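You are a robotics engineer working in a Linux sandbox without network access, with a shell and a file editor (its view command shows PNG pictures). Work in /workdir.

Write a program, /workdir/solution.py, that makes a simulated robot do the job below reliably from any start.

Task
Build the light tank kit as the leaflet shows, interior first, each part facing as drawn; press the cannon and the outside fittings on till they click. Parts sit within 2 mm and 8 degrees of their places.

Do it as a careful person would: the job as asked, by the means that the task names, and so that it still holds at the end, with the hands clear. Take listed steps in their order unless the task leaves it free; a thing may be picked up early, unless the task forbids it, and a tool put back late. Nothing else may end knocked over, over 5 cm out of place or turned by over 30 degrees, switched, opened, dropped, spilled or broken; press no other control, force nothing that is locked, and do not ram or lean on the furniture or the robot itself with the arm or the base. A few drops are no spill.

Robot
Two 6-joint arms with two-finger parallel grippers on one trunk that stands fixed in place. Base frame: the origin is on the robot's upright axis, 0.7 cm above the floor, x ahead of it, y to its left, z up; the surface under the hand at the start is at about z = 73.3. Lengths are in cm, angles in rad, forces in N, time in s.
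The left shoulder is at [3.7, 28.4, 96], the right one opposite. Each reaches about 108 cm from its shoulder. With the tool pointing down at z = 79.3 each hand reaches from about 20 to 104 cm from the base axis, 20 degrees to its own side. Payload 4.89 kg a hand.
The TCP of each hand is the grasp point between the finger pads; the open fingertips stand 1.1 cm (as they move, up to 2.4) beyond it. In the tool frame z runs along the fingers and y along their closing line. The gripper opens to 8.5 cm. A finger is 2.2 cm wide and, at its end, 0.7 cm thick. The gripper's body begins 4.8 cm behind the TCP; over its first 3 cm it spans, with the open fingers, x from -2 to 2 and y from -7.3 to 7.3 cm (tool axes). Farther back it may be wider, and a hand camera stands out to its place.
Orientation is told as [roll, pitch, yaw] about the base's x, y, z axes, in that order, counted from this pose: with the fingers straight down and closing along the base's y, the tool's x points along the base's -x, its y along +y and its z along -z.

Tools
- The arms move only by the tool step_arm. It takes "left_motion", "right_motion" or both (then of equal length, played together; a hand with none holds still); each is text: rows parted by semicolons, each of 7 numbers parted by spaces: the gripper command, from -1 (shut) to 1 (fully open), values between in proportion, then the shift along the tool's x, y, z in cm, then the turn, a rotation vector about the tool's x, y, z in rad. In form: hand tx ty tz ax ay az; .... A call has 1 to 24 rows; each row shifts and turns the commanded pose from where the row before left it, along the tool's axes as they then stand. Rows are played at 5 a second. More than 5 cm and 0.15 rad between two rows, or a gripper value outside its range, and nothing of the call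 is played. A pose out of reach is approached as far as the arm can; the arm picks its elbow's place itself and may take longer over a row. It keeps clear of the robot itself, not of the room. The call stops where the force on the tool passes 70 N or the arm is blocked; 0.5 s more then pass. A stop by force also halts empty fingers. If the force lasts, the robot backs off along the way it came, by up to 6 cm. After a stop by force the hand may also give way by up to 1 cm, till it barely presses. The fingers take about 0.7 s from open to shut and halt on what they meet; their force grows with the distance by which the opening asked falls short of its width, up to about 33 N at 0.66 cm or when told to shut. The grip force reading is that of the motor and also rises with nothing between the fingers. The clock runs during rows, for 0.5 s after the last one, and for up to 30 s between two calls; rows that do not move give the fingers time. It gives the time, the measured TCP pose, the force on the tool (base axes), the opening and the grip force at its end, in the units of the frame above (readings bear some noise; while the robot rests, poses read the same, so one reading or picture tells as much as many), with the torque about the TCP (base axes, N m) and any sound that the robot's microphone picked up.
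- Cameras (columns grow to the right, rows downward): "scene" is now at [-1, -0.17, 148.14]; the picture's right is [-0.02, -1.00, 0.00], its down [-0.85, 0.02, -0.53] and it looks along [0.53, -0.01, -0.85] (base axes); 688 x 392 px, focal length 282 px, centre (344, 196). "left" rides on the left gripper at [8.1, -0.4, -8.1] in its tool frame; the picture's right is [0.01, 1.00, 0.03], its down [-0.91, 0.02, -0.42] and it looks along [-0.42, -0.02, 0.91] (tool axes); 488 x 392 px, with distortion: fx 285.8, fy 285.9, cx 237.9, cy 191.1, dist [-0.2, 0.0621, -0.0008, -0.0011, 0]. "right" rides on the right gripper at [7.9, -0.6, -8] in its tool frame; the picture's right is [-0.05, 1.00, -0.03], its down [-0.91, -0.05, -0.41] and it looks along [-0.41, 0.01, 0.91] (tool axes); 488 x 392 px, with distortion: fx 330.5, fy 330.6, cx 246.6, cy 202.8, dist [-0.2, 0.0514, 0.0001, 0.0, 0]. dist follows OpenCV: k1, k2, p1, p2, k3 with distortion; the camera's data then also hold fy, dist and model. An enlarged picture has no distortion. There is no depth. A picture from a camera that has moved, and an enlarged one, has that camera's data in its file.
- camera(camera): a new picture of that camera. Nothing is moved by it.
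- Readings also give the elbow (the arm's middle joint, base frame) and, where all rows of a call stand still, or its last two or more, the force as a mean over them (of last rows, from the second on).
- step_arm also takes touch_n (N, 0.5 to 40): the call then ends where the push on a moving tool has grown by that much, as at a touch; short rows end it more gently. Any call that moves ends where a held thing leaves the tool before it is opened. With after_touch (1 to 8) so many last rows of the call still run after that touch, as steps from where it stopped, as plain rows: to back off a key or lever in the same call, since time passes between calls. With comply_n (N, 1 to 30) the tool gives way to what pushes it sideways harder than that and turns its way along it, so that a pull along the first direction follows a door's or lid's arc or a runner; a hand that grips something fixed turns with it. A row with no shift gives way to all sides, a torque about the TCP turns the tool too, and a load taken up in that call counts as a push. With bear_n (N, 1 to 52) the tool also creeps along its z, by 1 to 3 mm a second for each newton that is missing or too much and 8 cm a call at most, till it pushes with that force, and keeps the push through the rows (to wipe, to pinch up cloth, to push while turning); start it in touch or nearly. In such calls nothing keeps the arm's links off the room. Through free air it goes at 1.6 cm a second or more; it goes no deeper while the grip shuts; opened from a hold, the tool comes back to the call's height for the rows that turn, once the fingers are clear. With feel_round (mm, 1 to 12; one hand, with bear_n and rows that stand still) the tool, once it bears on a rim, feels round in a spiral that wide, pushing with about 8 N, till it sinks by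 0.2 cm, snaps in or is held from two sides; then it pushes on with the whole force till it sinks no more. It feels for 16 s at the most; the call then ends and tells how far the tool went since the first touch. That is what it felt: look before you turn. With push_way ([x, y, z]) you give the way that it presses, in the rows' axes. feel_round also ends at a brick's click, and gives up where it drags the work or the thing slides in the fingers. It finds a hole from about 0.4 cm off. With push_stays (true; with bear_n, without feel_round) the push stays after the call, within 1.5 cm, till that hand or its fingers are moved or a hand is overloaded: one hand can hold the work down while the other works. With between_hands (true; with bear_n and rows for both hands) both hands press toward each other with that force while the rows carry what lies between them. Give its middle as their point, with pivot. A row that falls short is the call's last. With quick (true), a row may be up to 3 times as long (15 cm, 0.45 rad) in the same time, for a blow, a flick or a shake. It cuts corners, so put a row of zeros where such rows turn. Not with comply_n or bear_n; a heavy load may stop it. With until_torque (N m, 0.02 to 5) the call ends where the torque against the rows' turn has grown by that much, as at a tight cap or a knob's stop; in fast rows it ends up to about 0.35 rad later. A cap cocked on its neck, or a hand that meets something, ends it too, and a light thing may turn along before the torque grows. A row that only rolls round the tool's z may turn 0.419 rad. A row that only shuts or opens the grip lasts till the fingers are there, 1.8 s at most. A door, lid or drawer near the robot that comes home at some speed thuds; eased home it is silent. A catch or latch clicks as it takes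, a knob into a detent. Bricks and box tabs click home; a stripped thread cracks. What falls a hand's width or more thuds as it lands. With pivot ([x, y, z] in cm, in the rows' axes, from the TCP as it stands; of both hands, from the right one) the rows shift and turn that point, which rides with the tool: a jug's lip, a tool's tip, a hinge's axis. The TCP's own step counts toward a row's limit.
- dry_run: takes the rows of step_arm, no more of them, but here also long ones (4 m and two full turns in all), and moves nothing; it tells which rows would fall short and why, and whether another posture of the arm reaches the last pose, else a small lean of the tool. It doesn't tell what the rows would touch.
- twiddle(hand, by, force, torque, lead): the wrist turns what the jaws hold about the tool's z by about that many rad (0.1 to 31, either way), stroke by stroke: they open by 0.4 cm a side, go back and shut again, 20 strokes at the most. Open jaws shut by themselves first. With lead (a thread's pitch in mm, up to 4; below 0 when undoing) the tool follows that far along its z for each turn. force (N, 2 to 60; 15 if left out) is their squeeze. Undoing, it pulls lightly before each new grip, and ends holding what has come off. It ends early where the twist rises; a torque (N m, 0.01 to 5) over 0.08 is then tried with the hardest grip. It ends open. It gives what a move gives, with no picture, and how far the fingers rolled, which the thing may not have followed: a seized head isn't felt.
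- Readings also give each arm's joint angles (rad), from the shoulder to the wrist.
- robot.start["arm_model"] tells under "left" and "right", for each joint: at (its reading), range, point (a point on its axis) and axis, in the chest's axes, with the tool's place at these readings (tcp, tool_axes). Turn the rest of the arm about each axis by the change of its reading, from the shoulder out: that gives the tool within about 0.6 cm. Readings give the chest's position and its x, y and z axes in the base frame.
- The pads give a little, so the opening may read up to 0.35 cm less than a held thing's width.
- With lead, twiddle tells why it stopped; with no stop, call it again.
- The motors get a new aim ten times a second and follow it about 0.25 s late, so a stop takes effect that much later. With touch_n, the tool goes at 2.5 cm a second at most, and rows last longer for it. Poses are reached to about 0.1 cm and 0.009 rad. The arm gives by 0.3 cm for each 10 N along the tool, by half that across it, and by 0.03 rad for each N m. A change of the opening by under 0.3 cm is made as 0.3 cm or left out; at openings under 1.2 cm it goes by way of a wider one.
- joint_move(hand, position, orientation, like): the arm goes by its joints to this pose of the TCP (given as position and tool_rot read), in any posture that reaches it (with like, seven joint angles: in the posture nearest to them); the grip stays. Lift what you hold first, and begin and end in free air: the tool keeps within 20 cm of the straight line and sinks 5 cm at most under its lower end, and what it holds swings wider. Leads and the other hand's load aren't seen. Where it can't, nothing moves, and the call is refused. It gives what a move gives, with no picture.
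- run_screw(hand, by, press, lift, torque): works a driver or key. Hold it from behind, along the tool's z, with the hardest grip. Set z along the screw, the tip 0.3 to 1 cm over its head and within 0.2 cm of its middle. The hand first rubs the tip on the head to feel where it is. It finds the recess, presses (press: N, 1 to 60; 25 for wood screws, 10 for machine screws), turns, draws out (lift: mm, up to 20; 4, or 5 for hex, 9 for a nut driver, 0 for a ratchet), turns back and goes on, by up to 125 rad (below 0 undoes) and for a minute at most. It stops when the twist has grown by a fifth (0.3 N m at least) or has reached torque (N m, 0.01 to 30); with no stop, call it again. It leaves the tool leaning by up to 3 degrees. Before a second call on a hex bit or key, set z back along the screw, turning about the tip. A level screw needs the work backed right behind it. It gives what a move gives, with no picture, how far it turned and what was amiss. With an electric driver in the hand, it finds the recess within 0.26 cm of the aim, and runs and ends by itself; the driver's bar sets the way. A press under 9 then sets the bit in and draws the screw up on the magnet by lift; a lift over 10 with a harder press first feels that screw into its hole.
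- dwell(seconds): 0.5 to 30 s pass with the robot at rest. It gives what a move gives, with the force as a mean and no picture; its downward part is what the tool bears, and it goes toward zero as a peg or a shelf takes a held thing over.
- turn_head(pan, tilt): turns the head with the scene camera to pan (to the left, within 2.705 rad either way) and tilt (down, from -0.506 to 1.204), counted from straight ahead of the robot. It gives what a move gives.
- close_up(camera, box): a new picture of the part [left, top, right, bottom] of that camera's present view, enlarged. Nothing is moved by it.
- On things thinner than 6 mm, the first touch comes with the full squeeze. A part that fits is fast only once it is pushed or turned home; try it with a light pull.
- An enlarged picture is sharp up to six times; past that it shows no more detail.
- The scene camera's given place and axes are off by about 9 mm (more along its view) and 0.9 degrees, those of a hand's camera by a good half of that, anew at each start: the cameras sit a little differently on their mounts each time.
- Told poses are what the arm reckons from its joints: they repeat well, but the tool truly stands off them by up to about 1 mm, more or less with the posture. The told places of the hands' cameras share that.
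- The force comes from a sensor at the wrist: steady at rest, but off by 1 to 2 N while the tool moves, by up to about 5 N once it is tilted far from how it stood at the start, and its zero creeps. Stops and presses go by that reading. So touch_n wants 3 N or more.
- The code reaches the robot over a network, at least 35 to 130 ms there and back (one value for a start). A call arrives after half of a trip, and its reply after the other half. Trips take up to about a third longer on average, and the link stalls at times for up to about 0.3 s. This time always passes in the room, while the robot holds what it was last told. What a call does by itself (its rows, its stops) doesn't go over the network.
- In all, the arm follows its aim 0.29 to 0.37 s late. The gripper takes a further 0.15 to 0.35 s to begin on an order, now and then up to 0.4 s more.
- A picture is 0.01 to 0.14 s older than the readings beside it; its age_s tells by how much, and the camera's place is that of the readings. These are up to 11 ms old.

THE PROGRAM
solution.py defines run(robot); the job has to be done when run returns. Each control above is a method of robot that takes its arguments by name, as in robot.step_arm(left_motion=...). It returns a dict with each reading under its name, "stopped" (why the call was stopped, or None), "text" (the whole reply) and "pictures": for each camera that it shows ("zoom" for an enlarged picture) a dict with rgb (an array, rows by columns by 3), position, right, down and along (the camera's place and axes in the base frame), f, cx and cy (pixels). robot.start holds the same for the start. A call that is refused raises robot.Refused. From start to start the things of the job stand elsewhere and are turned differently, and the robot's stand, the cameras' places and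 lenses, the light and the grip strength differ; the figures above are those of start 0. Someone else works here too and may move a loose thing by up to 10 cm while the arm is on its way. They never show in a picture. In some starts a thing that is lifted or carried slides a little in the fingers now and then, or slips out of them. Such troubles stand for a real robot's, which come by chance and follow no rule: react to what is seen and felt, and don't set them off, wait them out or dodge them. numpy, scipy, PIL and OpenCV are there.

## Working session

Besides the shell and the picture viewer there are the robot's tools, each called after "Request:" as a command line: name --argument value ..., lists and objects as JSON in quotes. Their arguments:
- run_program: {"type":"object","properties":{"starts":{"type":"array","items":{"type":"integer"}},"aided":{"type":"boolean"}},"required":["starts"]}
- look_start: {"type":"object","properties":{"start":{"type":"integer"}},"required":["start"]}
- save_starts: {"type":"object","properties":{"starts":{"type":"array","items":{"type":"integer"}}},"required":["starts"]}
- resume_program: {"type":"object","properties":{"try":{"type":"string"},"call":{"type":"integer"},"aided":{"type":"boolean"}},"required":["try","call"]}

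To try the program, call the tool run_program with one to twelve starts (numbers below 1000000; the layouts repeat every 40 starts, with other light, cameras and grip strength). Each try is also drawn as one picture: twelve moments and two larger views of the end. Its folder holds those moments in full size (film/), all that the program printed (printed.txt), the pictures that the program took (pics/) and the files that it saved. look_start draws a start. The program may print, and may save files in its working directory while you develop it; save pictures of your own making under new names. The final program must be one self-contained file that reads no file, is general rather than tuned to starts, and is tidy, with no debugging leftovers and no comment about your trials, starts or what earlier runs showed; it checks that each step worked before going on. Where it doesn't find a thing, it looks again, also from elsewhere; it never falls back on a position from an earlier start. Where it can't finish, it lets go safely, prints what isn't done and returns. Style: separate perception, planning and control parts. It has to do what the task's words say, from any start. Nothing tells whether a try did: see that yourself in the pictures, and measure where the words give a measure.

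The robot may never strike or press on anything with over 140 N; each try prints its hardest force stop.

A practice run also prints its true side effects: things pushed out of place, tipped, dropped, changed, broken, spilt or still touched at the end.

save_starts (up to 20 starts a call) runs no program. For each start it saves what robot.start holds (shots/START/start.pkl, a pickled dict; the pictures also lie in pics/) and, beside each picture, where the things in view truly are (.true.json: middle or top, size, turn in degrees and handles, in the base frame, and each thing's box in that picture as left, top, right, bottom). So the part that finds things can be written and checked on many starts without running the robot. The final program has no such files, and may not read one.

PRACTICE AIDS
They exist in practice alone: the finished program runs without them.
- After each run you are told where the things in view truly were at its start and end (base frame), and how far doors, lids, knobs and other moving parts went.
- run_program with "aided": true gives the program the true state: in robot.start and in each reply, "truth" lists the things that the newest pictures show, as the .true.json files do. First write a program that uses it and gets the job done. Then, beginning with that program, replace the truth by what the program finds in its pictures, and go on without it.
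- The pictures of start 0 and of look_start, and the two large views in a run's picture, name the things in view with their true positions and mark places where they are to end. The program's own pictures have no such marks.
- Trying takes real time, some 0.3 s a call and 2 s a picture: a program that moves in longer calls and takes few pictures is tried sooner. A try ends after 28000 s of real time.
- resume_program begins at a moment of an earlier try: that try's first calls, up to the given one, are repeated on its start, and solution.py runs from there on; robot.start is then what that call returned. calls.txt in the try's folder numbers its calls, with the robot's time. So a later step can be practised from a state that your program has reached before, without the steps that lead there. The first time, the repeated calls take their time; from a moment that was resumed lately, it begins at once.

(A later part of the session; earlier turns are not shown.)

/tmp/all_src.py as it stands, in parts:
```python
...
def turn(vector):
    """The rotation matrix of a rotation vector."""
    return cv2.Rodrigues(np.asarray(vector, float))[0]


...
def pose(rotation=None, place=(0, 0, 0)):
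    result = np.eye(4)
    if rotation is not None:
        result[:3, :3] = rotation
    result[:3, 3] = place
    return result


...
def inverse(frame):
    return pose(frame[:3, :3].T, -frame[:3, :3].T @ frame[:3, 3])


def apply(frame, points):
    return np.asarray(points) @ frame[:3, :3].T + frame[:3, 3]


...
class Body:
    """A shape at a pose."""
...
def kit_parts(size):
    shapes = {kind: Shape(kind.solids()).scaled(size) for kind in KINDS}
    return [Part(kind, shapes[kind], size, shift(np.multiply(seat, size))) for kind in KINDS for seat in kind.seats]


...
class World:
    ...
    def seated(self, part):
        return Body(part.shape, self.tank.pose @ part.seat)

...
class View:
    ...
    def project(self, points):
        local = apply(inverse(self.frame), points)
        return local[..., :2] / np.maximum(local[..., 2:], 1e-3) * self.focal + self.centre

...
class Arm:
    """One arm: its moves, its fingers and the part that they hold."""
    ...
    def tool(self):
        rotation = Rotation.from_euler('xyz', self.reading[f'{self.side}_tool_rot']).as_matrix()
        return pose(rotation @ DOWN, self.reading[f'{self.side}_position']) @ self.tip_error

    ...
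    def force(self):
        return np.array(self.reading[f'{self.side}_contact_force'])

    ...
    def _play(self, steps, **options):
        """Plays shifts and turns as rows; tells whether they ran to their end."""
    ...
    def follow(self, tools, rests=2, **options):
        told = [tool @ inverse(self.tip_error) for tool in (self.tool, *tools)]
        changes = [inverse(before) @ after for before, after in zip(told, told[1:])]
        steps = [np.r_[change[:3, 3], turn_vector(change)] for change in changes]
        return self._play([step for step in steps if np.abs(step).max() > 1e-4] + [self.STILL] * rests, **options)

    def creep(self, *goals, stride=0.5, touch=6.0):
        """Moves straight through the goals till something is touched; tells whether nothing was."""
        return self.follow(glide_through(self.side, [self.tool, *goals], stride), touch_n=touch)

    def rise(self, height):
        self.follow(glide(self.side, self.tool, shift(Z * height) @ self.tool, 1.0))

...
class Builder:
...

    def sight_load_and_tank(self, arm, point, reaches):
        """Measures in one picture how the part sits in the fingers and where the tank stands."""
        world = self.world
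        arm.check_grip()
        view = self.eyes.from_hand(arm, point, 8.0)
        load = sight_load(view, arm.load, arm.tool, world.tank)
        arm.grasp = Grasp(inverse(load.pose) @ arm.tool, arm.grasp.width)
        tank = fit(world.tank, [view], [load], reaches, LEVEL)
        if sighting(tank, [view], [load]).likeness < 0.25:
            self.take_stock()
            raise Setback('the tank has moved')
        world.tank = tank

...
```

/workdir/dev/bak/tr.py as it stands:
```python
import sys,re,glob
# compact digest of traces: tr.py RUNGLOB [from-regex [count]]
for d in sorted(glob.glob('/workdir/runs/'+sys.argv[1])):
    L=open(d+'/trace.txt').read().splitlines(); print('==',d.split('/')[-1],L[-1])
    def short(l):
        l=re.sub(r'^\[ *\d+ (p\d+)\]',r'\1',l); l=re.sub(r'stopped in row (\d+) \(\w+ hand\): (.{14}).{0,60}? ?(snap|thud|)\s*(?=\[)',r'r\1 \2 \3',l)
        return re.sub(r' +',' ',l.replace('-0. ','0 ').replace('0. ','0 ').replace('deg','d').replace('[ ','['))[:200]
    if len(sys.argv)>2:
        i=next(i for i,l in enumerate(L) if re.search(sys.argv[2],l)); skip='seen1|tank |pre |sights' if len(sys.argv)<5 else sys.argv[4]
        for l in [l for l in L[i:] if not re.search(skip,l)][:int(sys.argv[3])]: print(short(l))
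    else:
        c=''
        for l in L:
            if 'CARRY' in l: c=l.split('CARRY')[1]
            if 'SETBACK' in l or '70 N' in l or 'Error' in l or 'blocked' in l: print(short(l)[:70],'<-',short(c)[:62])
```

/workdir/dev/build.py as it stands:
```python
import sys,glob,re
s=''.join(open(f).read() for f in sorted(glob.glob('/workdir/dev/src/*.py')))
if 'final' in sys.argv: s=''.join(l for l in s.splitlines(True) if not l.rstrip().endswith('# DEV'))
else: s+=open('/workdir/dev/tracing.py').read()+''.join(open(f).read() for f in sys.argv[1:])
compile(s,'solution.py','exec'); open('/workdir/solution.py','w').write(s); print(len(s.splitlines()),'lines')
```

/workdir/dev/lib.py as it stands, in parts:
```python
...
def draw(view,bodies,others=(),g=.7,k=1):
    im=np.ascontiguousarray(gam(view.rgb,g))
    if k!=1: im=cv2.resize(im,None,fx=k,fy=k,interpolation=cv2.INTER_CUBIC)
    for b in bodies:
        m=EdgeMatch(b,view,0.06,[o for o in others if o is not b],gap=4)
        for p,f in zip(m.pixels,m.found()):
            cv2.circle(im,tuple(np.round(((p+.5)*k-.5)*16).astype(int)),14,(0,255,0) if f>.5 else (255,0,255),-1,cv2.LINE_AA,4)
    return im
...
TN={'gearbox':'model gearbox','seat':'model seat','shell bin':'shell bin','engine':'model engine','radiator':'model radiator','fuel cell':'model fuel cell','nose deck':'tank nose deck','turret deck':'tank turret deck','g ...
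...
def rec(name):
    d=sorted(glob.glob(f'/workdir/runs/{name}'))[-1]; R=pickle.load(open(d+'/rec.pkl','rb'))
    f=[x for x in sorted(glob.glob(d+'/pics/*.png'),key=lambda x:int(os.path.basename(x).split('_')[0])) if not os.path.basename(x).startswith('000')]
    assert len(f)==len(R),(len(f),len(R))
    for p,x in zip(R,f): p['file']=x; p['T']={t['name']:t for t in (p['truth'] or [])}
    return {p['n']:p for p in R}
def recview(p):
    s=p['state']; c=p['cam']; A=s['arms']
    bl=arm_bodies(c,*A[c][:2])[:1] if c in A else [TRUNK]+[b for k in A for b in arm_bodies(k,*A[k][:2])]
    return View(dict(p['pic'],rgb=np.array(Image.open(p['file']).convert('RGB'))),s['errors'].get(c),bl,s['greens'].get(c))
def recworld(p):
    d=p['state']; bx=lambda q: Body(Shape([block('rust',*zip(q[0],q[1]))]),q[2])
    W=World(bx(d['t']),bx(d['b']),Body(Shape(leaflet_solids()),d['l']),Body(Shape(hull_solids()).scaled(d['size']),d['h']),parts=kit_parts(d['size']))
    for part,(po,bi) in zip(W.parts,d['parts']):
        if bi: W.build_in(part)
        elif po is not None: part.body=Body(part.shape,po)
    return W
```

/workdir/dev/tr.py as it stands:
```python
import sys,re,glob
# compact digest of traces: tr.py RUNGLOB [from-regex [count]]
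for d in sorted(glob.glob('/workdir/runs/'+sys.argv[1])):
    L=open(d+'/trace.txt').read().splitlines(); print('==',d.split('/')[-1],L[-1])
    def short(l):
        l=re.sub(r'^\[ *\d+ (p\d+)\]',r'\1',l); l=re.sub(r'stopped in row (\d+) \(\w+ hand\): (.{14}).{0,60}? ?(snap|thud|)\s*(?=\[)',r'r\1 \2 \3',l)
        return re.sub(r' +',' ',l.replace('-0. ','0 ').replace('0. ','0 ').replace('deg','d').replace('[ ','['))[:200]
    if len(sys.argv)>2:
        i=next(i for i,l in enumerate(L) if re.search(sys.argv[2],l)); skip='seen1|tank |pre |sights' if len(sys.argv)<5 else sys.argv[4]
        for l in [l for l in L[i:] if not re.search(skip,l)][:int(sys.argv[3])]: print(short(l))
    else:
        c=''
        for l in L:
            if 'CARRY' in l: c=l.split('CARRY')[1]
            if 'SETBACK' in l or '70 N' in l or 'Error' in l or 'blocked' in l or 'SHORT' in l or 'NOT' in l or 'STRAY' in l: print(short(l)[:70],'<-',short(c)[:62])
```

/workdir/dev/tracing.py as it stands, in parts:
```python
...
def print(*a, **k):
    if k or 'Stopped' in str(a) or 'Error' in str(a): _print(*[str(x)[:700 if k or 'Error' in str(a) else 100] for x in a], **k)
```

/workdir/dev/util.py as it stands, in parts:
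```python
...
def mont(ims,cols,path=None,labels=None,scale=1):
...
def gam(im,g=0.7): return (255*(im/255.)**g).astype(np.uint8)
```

View /workdir/dev/v/a.png

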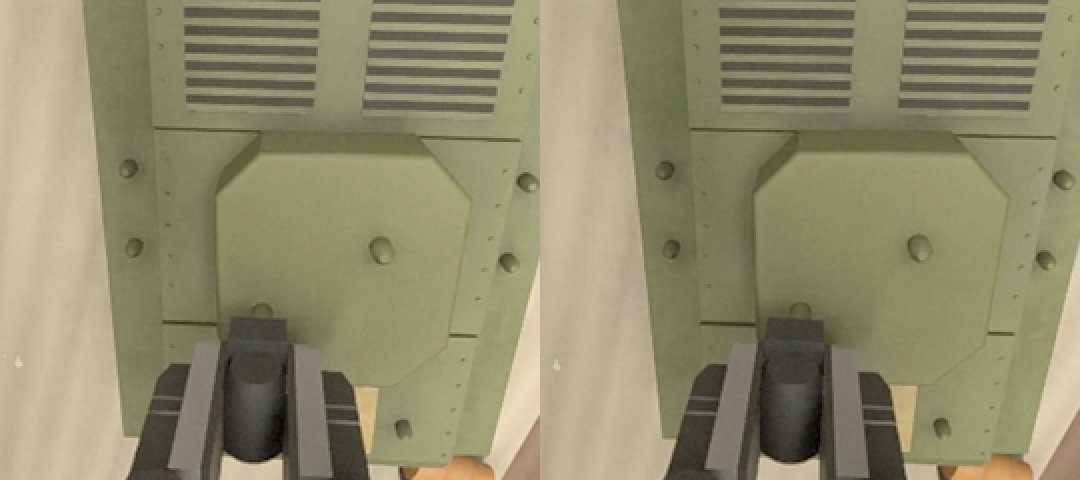

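```bash
cd /workdir/dev && cat > t39.py <<'EOF'
from lib import *
R=rec('021_start29'); ims=[]
for n in (125,126,127,128,129,146,147,148):
    s=R[n]['state']; W=recworld(R[n]); tool,op,i,g=s['arms']['right']; p=W.parts[12]
    b=Body(p.shape,tool@inverse(g[0])) if g else p.body; t=R[n]['T'].get('model searchlight') or R[n-1]['T'].get('model searchlight')
    print(n,tool[:3,3].round(2),'load err',((b.middle-t['centre'])@b.pose[:3,:3]).round(2),'turret err',((W.seated(W.parts[10]).middle-R[n]['T']['tank turret']['centre'])@W.tank.pose[:3,:3]).round(2),'hull err',((apply(W.tank.pose,0*Z)-R[n]['T']['tank lower hull']['centre'])@W.tank.pose[:3,:3]).round(2)[:2],g and g[0][:3,3].round(2))
    if n in (126,127,147,148):
        v=recview(R[n]); c=v.project(b.middle).astype(int); im=draw(v,[b,W.tank],[b],.5,4); ims.append(im[4*c[1]-260:4*c[1]+140,4*c[0]-130:4*c[0]+130])
mont(ims,4,'v/a.png')
EOF
python t39.py
```

```text
125 [ 36.51 -15.18  82.72] load err [-0.06  0.03 -0.02] turret err [ 0.2  -0.01 -0.01] hull err [-0.16 -0.02] None
126 [ 47.34 -13.52  89.27] load err [-0.   -0.01 -0.05] turret err [ 0.2  -0.01 -0.01] hull err [-0.16 -0.02] [0.23 0.   2.78]
127 [ 47.29 -13.36  88.3 ] load err [ 0.1   0.07 -0.02] turret err [ 0.16 -0.01  0.  ] hull err [-0.2  -0.03] [ 0.17 -0.04  2.78]
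128 [ 47.3  -13.31  88.28] load err [ 0.03 -0.02 -0.04] turret err [ 0.16 -0.    0.01] hull err [-0.2  -0.03] [ 0.19 -0.02  2.78]
129 [ 47.21 -13.39  88.28] load err [-0.01  0.01 -0.04] turret err [ 0.14 -0.11  0.  ] hull err [-0.21 -0.04] [ 0.19 -0.03  2.78]
146 [ 36.46 -17.27  82.63] load err [-0.09 -0.05 -0.02] turret err [ 0.17 -0.06  0.01] hull err [-0.18 -0.  ] None
147 [ 47.43 -13.45  89.31] load err [ 0.03 -0.03 -0.35] turret err [ 0.17 -0.06  0.01] hull err [-0.18 -0.  ] [0.21 0.   2.83]
148 [ 47.29 -13.13  88.35] load err [ 0.27  0.06 -0.32] turret err [ 0.14 -0.04 -0.02] hull err [-0.21  0.02] [-0.02 -0.03  2.83]
```

View /workdir/dev/v/a.png

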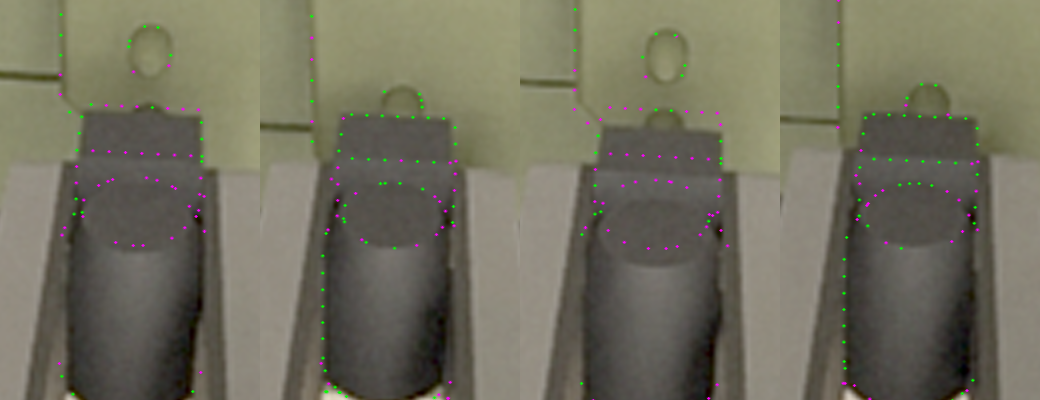

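```bash
cd /workdir/dev; cat > t40.py <<'EOF'
from lib import *
import collections
for d in sorted(glob.glob('/workdir/runs/01[4-8]_*')+glob.glob('/workdir/runs/02*')):
    try: R=rec(os.path.basename(d))
    except Exception as e: continue
    parts=None
    for n,p in R.items():
        if 'sight_load_and_tank' not in p['where'] or 'sight_load_and_tank' in R[n-1]['where']: continue
        s=p['state']; tool,op,i,g=s['arms'][p['cam']]; parts=parts or kit_parts(s['size']); q=parts[i]; b=Body(q.shape,tool@inverse(g[0]))
        T=[t for t in p['truth'] or [] if t['name']==TN[q.kind.name] and np.linalg.norm(t['centre']-b.middle)<3]
        if not T: continue
        e=(T[0]['centre']-b.middle)@tool[:3,:3]
        if abs(e[2])>.22 or abs(e[0])>.3 or T[0]['tilt']>3: print(os.path.basename(d).replace('_start','/'),n,q.kind.name,e.round(2),T[0]['tilt'],end='; ')
EOF
python t40.py; echo; python - <<'EOF'
import re,glob,collections
D=collections.defaultdict(collections.Counter)
for f in sorted(glob.glob('/workdir/runs/01[68]_*/trace.txt')+glob.glob('/workdir/runs/02*/trace.txt')):
    if '020_start15' in f or '020_start18' in f or '021_start29' in f: continue
    for l in open(f):
        m=re.search(r'CARRY ([a-z ]+) (left|right)',l)
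        if m: cur=m[1]; k=-1
        if ' load ' in l: k+=1
        if 'BUILT' in l: D[cur][k]+=1
print({k:dict(v) for k,v in D.items() if len(v)>1})
EOF
grep -h "seated NOT" ../runs/02[01]*/trace.txt | cut -c1-150 | head -8; grep -h -A12 "TOUCH searchlight" ../runs/021_start{15,18,21,23,24,26,30}/trace.txt | grep "TOUCH\|snap" | cut -c1-130
```

```text
014/1 31 gearbox [ 0.11 -0.01  0.3 ] 1; 014/17 133 cupola [-0.01 -0.07  0.06] 6; 014/17 149 cupola [-0.03 -0.04  0.1 ] 7; 014/17 165 cupola [-0.01 -0.03  0.04] 4; 014/2 29 gearbox [0.2  0.01 0.28] 0; 014/2 35 seat [-0.13  0.08  0.29] 2; 014/2 41 shell bin [-0.21  0.09  0.28] 1; 014/2 53 radiator [0.25 0.09 0.6 ] 1; 014/2 155 cupola [0.   0.13 0.06] 7; 014/22 55 engine [-0.05 -0.08  0.26] 1; 014/22 67 fuel cell [ 0.01 -0.06  0.23] 1; 014/22 97 turret [-0.02 -0.05  0.44] 2; 014/22 144 cupola [-0.07  0.02  0.09] 6; 014/22 150 hatch [-0.09  0.05  0.07] 8; 014/27 150 cupola [-0.05  0.02 -0.04] 5; 014/39 50 engine [0.16 0.05 0.41] 1; 014/39 221 cupola [-0.13  0.    0.11] 7; 014/39 235 cupola [-0.03  0.01  0.03] 4; 014/39 256 hatch [-0.08  0.02 -0.05] 4; 014/8 138 cupola [0.02 0.02 0.07] 5; 014/9 130 cupola [ 0.   -0.1  -0.08] 4; 016/2 55 radiator [0.28 0.05 0.22] 0; 016/39 58 radiator [0.16 0.05 0.42] 1; 018/10 127 turret [-0.22 -0.03  0.56] 1; 018/12 44 seat [-0.01 -0.03  0.29] 1; 018/2 70 engine [-0.25  0.1   0.25] 0; 020/14 43 shell bin [0.02 0.07 0.53] 1; 021/21 59 radiator [ 0.02 -0.02  0.37] 0; 021/29 147 searchlight [ 0.03  0.03 -0.35] 2; 
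{'drum': {1: 39, 2: 1}}
[1035 p123]   seated NOT 0.59 [ 0.02  0.07 -0.  ] [-0.   0.   0.1]deg | 0.85 [ 0.02 -0.3  -0.58] [-0.4  0.9 -4.1]deg*
[1216 p172]   seated NOT 0.59 [-0.06  0.06 -0.  ] [ 0.  -0.   0.1]deg | 0.86 [-0.09  0.38 -0.57] [2.4 0.2 0.2]deg*
[ 904 p122]   seated NOT 0.54 [-0.06 -0.01  0.  ] [-0.   0.1  0.1]deg | 0.67 [ 0.12 -0.01 -0.25] [-0.1 -0.5 -0. ]deg*
[1390 p151]   seated NOT 0.50 [-0.01 -0.05 -0.  ] [-0.  -0.  -0.2]deg | 0.72 [-0.02 -1.35  0.71] [-54.9   0.9   1.6]deg*
[1279 p149]   seated NOT 0.55 [0.06 0.04 0.  ] [-0.   0.  -0.7]deg | 0.79 [-0.2   0.05  0.57] [ 0.6  0.1 -0.3]deg*
[1108 p149]   seated NOT 0.64 [ 0.04 -0.07 -0.  ] [-0.  -0.   0.2]deg | 0.80 [ 0.08  0.07 -0.25] [0.7 1.6 3. ]deg*
[1053 p141]  TOUCH searchlight ('left', array([70.43,  4.77, 87.61]), np.float64(0.0))
[1089 p141]       left push  snap [70.49  4.78 87.58] [-1.8, -0.6, 22.9] 0.0
[1046 p126]  TOUCH searchlight ('right', array([39.52, -8.09, 89.48]), np.float64(0.0))
[1059 p126]       right  stopped in row 11 (right hand): changed by as much as was asked; the comm snap [39.53 -8.11 89.54] [-0.3,
[ 918 p137]  TOUCH searchlight ('right', array([54.93, -2.33, 87.12]), np.float64(0.0))
[ 945 p137]       right push  snap [54.93 -2.32 87.01] [-1.8, -1.6, 12.7] 0.0
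```

```bash
cd /workdir/runs/021_start29 && head -3 calls.txt | cut -c1-200; awk '/close_up|camera/{n++; if(n==127||n==128) print NR": "$0}' calls.txt | cut -c1-160; N=$(awk '/close_up|camera/{n++; if(n==127) print NR}' calls.txt); sed -n "$N,$((N+7))p" calls.txt | cut -c1-200
```

```text
1 1.9 s step_arm
2 4.0 s step_arm
3 4.0 s camera
337: 337 727.3 s close_up
348: 348 741.1 s close_up
337 727.3 s close_up
338 729.5 s step_arm
339 730.7 s step_arm
340 731.8 s step_arm
341 733.0 s step_arm
342 734.2 s step_arm
343 735.4 s step_arm
344 736.5 s step_arm
```

```bash
cd /workdir/dev && cat > x_tap.py <<'EOF'

def run(robot):
    import builtins
    P=builtins.print
    arm=Arm(robot,'right'); arm.asked_opening=0; R=arm.tool[:3,:3]; H=turn(Z*np.radians(-79)); c=np.array([47.34,-13.33,0])
    for y in (0,.09,-.09,.18,-.18):
        row=[]
        for x in (-.27,-.18,-.09,0,.09,.18,.27):
            p=c+H@[x,y,0]
            arm.follow([pose(R,p+88.2*Z)]); arm.creep(pose(R,p+88.1*Z),pose(R,p+87.42*Z),stride=.15,touch=6)
            o=(arm.tool[:3,3]-c)@H; row.append('%+.2f,%+.2f:%.2f/%.0f'%(*o[:2],o[2]-87.2,arm.force[2]))
            arm.rise(88.2-arm.tool[2,3])
        P(' '.join(row))
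EOF
python build.py x_tap.py; python - <<'EOF'
from lib import *
R=rec('021_start28')
for n in range(106,140): print(n,R[n]['cam'],R[n]['where'][-6:-3],end='; ') if R[n]['cam']!='scene' else 0
print(R[118]['T'].get('tank exhaust deck'))
mont([gam(recview(R[n]).rgb,.7) for n in (115,116,117,118)],2,'v/a.png')
EOF
```

```text
2524 lines
106 left ['new', 'pick_up', 'last_look']; 115 right ['is_round', 'inspect', 'look_closely']; 116 right ['is_round', 'inspect', 'look_closely']; 117 right ['is_round', 'inspect', 'look_closely']; 118 right ['is_round', 'inspect', 'look_closely']; 135 left ['is_round', 'inspect', 'look_closely']; 136 left ['is_round', 'inspect', 'look_closely']; 137 left ['is_round', 'inspect', 'look_closely']; 138 left ['is_round', 'inspect', 'look_closely']; 139 right ['is_round', 'inspect', 'look_closely']; {'name': 'tank exhaust deck', 'centre': [65.6, -8.5, 79.1], 'size': [5.2, 9.2, 2.5], 'yaw': 153.0, 'tilt': 49, 'foot_top_z': [74.8, 83.3]}
```

Request:
resume_program --try "021_start29" --call 337 --aided true

```text
start 29: the program ran to its end; ended at 897 s after 105 calls; force stops 0; side effects: tk light is still touched; picture: runs/022_start29/film.png
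truly, at the start (base frame, cm): tank lower hull middle [48.3, -9.4, 77.9], turned -79.0 degrees; model gearbox middle [56.6, 21.9, 77.0], turned 92.0 degrees; model seat middle [33.2, 14.8, 77.2], turned -140.0 degrees; shell bin middle [42.1, -55.4, 76.3], turned 117.0 degrees; model engine middle [56.4, -38.9, 77.1], turned 151.0 degrees; model radiator middle [56.6, 28.2, 77.1], turned -167.0 degrees; model fuel cell middle [36.7, -3.9, 77.0], turned -148.0 degrees; tank nose deck middle [37.0, -24.9, 76.5], turned 164.0 degrees; tank turret deck middle [39.7, -43.2, 76.5], turned 131.0 degrees; tank grille deck middle [47.9, 24.5, 76.2], turned 83.0 degrees; tank exhaust deck middle [47.9, 15.4, 76.6], turned -85.0 degrees; tank turret middle [45.2, -30.2, 77.0], turned -81.0 degrees; model cannon middle [37.3, 14.0, 76.2], turned 102.0 degrees; tank cupola middle [39.7, 23.1, 76.1], turned 96.0 degrees; model searchlight middle [51.6, -49.5, 75.1], turned -52.0 degrees; round tank hatch middle [55.7, 7.2, 76.0], turned 1.0 degrees
truly, at the end (base frame, cm): tank lower hull middle [48.4, -9.4, 77.9], turned -78.0 degrees; model gearbox middle [50.2, -17.8, 78.7], turned 102.0 degrees; model engine middle [47.6, -5.4, 78.7], turned -78.0 degrees; model radiator middle [46.9, -1.8, 78.7], turned 102.0 degrees; tank nose deck middle [50.1, -17.4, 81.0], turned -78.0 degrees; tank turret deck middle [48.9, -11.5, 81.0], turned -78.0 degrees; tank grille deck middle [47.7, -5.9, 80.7], turned -78.0 degrees; tank exhaust deck middle [46.6, -0.6, 81.1], turned -78.0 degrees; tank turret middle [49.1, -12.6, 83.3], turned -77.0 degrees; model cannon middle [50.7, -19.3, 83.2], turned -77.0 degrees; tank cupola middle [39.7, 23.1, 76.1], turned 96.0 degrees; model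 searchlight middle [47.2, -13.4, 86.8], turned -80.0 degrees; round tank hatch middle [55.7, 7.2, 76.0], turned 1.0 degrees; model locker middle [58.6, 16.0, 76.1], turned 180.0 degrees; model fuel drum middle [27.9, -12.4, 75.3], turned 67.0 degrees; model locker middle [57.7, -50.0, 75.3], turned 91.0 degrees
-0.26,+0.01:0.58/1 -0.24,+0.03:0.58/0 -0.01,+0.10:0.68/1 +0.02,+0.04:0.66/1 +0.09,+0.06:0.67/1 +0.12,+0.09:0.68/2 +0.14,+0.05:0.66/1
-0.24,+0.11:0.58/1 -0.22,+0.11:0.56/1 -0.11,+0.10:0.58/1 +0.03,+0.22:0.57/1 +0.10,+0.12:0.68/2 +0.13,+0.13:0.68/2 +0.18,+0.14:0.64/1
-0.21,-0.04:0.54/0 -0.18,-0.11:0.56/1 -0.09,-0.05:0.56/0 -0.02,+0.05:0.53/2 +0.15,-0.08:0.49/1 +0.10,+0.00:0.51/3 +0.27,-0.10:0.48/1
-0.23,+0.19:0.47/1 -0.15,+0.23:0.46/1 -0.02,+0.24:0.57/2 +0.02,+0.16:0.58/2 +0.08,+0.26:0.57/1 +0.09,+0.27:0.55/1 +0.18,+0.14:0.32/3
-0.32,-0.16:0.20/-0 -0.20,-0.10:0.24/0 -0.07,-0.25:0.27/-0 +0.07,-0.16:0.20/0 +0.15,-0.15:0.21/0 +0.19,-0.16:0.23/-0 +0.24,-0.16:0.25/-0
```

View /workdir/dev/v/a.png

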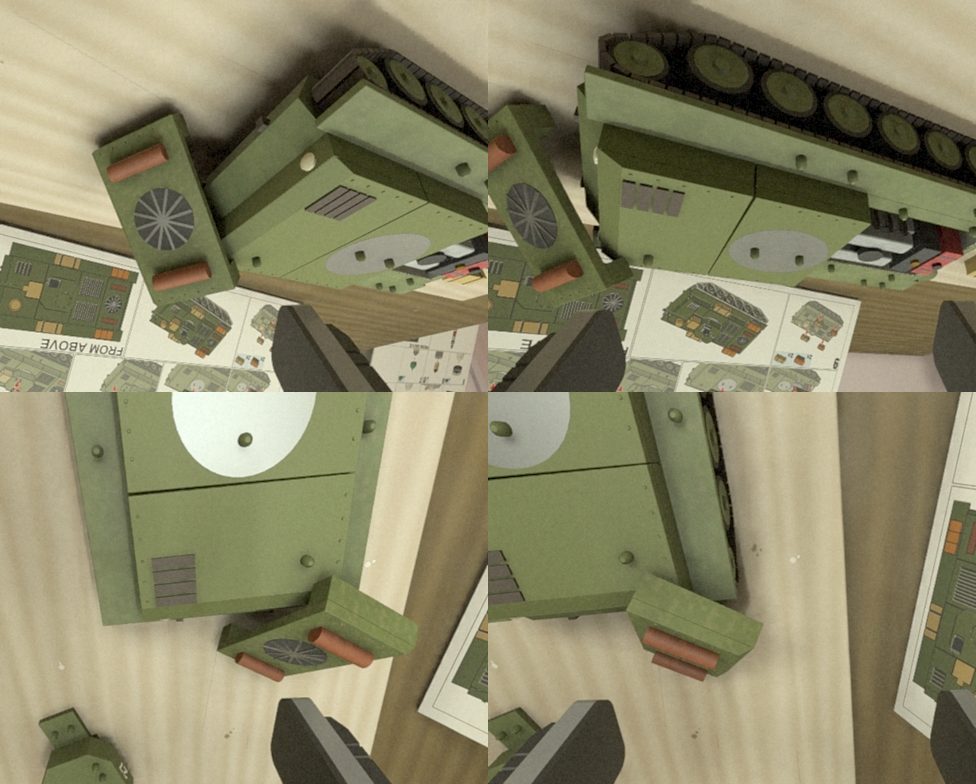

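```bash
cd /workdir/dev && cat > x_tap.py <<'EOF'

def run(robot):
    import builtins
    P=builtins.print
    arm=Arm(robot,'right'); arm.asked_opening=0; R=arm.tool[:3,:3]; H=turn(Z*np.radians(-79)); c=np.array([47.34,-13.33,0])
    def log():
        T={t['name']:t for t in robot.close_up(camera='right',box=[200,190,300,270])['truth']}
        P(((arm.tool[:3,3]-c)@H-87.2*Z).round(2),(arm.force@H).round(0),arm.opening,arm.clicked,*[(T[k]['centre'],T[k]['tilt']) for k in ('tank turret','model searchlight') if k in T])
    p=c+H@[.06,.04,0]
    arm.follow([pose(R,p+88.2*Z)]); log(); arm.creep(pose(R,p+88.1*Z),pose(R,p+87.0*Z),stride=.1,touch=4); log()
    for k in range(7):
        arm._play([np.r_[0,0,.2,0,0,0],arm.STILL]); log()
        if arm.clicked: break
EOF
python build.py x_tap.py; python tr.py '021_start15' 'CARRY hatch' 16 | cut -c1-120
```

```text
2524 lines
== 021_start15 [1889 p237] END
p168 CARRY hatch left c1.9 t0/0 Y z0.31 w2.21 f0.00 o1.1 SEAT
p169 held 2.20 [-0.01 0 0.02] [0 0 0.]d
p170 load 0.82 [-0.03 0 0 ] [0 0 -0.]d*
p171 load 0.73 [0.03 -0.04 0 ] [0 0 -0.]d*
p171 left r10 changed by as [41.01 -6.28 83.33] [1.6, 1.1, 1.3] 2.2
p171 let go at [0.01 -0.01 0.13] [ 0.2 0.4 120 ]d 2.2
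p172 seated NOT 0.59 [-0.06 0.06 0 ] [0 0 0.1]d | 0.86 [-0.09 0.38 -0.57] [2.4 0.2 0.2]d*
p172 TOUCH hatch ('right', array([41.01, -6.34, 84.28]), np.float64(0.0))
p172 right r10 changed by as [41.04 -6.34 84.42] [-0.4, 0.2, 1.2] 0.0
p172 right push [41.04 -6.34 84.42] [-0.6, -0.1, 0.8] 0.0
p172 right bear3 [41.04 -6.33 84.41] [-0.5, -0.3, 3.0] 0.0
p172 right push [41.05 -6.33 84.39] [-2.2, -1.5, 10.7] 0.0
p172 right push [41.03 -6.32 84.38] [-0.9, -1.8, 15.6] 0.0
p172 right push [41.02 -6.33 84.35] [-1.8, -0.4, 23.1] 0.0
p172 right push [41.04 -6.33 84.33] [-2.8, -1.4, 30.3] 0.0
p172 right push snap [41.01 -6.36 84.23] [-5.6, -2.5, 36.7] 0.0
```

Request:
resume_program --try "021_start29" --call 337 --aided true

```text
start 29: the program ran to its end; ended at 739 s after 18 calls; force stops 0; side effects: tk light is still touched; picture: runs/023_start29/film.png
truly, at the start (base frame, cm): tank lower hull middle [48.3, -9.4, 77.9], turned -79.0 degrees; model gearbox middle [56.6, 21.9, 77.0], turned 92.0 degrees; model seat middle [33.2, 14.8, 77.2], turned -140.0 degrees; shell bin middle [42.1, -55.4, 76.3], turned 117.0 degrees; model engine middle [56.4, -38.9, 77.1], turned 151.0 degrees; model radiator middle [56.6, 28.2, 77.1], turned -167.0 degrees; model fuel cell middle [36.7, -3.9, 77.0], turned -148.0 degrees; tank nose deck middle [37.0, -24.9, 76.5], turned 164.0 degrees; tank turret deck middle [39.7, -43.2, 76.5], turned 131.0 degrees; tank grille deck middle [47.9, 24.5, 76.2], turned 83.0 degrees; tank exhaust deck middle [47.9, 15.4, 76.6], turned -85.0 degrees; tank turret middle [45.2, -30.2, 77.0], turned -81.0 degrees; model cannon middle [37.3, 14.0, 76.2], turned 102.0 degrees; tank cupola middle [39.7, 23.1, 76.1], turned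 96.0 degrees; model searchlight middle [51.6, -49.5, 75.1], turned -52.0 degrees; round tank hatch middle [55.7, 7.2, 76.0], turned 1.0 degrees
truly, at the end (base frame, cm): tank lower hull middle [48.3, -9.4, 77.9], turned -79.0 degrees; model engine middle [47.6, -5.4, 78.7], turned -79.0 degrees; tank nose deck middle [49.8, -17.5, 81.0], turned -79.0 degrees; tank turret deck middle [48.7, -11.5, 81.0], turned -79.0 degrees; tank grille deck middle [47.7, -5.9, 80.7], turned -79.0 degrees; tank exhaust deck middle [46.6, -0.6, 81.1], turned -79.0 degrees; tank turret middle [49.0, -12.6, 83.3], turned -78.0 degrees; model cannon middle [50.4, -19.3, 83.2], turned -78.0 degrees; tank cupola middle [39.7, 23.1, 76.1], turned 96.0 degrees; model searchlight middle [47.4, -13.1, 86.0], turned -79.0 degrees; round tank hatch middle [55.7, 7.2, 76.0], turned 1.0 degrees; model locker middle [58.6, 16.0, 76.1], turned 180.0 degrees; model fuel drum middle [27.9, -12.4, 75.3], turned 67.0 degrees; model locker middle [57.7, -50.0, 75.3], turned 91.0 degrees; model fuel drum middle [58.3, -24.5, 76.2], turned 172.0 degrees; light tank board middle [46.6, -8.2, 74.9], turned -92.0 degrees
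[0.04 0.02 0.96] [-1. -0.  0.] 1.41 False ([48.9, -12.5, 83.3], 0) ([47.3, -13.1, 86.5], 0)
[0.03 0.1  0.71] [-0.  0.  1.] 1.41 False ([48.9, -12.6, 83.3], 0) ([47.4, -13.1, 86.2], 0)
[0.03 0.11 0.68] [ 0. -1.  4.] 1.41 False ([48.9, -12.6, 83.3], 0) ([47.4, -13.1, 86.2], 0)
[0.03 0.14 0.59] [ 0. -1.  8.] 1.41 False ([48.9, -12.6, 83.3], 0) ([47.4, -13.1, 86.1], 0)
[0.05 0.12 0.53] [ 1. -0. 11.] 1.41 False ([48.9, -12.6, 83.3], 0) ([47.4, -13.1, 86.0], 0)
[0.05 0.13 0.52] [ 2. -1. 14.] 1.41 False ([48.9, -12.6, 83.3], 0) ([47.4, -13.1, 86.0], 0)
[0.05 0.13 0.51] [ 2. -2. 20.] 1.41 False ([49.0, -12.6, 83.3], 0) ([47.4, -13.1, 86.0], 0)
[0.05 0.13 0.5 ] [ 0. -2. 24.] 1.41 False ([49.0, -12.6, 83.3], 0) ([47.4, -13.1, 86.0], 1)
[0.06 0.13 0.49] [-0. -4. 29.] 1.41 False ([49.0, -12.6, 83.3], 0) ([47.4, -13.1, 86.0], 1)
```

```bash
cd /workdir && ls && ls dev dev/src && wc -l dev/src/*.py
```

```text
dev
pics
runs
shots
solution.py
start0
dev:
bak
base0.py
build.py
cal0.pkl
e1.py
e10.py
e2.py
e3.py
e4.py
e5.py
e6.py
e7.py
e8.py
e9.py
e_.py
ed.py
ev.py
exp1.py
exp2.py
fitshapes.py
hist.py
lib.py
mkworlds.py
o1.txt
par.sh
poses0.pkl
scales.npy
scene_err.pkl
shapes.tmpl
shapes0.tmpl
shapes1.tmpl
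short.py
src
st.py
st2.py
st3.py
t1.py
t10.py
t11.py
t12.py
t13.py
t14.py
t15.py
t16.py
t17.py
t18.py
t19.py
t2.py
t20.py
t21.py
t22.py
t23.py
t24.py
t25.py
t26.py
t27.py
t28.py
t29.py
t3.py
t30.py
t31.py
t32.py
t33.py
t34.py
t35.py
t36.py
t37.py
t38.py
t39.py
t4.py
t40.py
t5.py
t6.py
t7.py
t8.py
t9.py
tr.py
tracing.py
util.py
v
worlds.pkl
x_bear.py
x_drag.py
x_tap.py
x_top.py
x_wall.py

dev/src:
a_geometry.py
b_solids.py
c_shapes.py
d_kit.py
e_robot.py
f_fitting.py
g_finding.py
h_room.py
i_motion.py
j_grasping.py
k_control.py
l_job.py
   286 dev/src/a_geometry.py
    37 dev/src/b_solids.py
   144 dev/src/c_shapes.py
   155 dev/src/d_kit.py
    91 dev/src/e_robot.py
   199 dev/src/f_fitting.py
   339 dev/src/g_finding.py
   126 dev/src/h_room.py
   221 dev/src/i_motion.py
   269 dev/src/j_grasping.py
   178 dev/src/k_control.py
   391 dev/src/l_job.py
  2436 total
```

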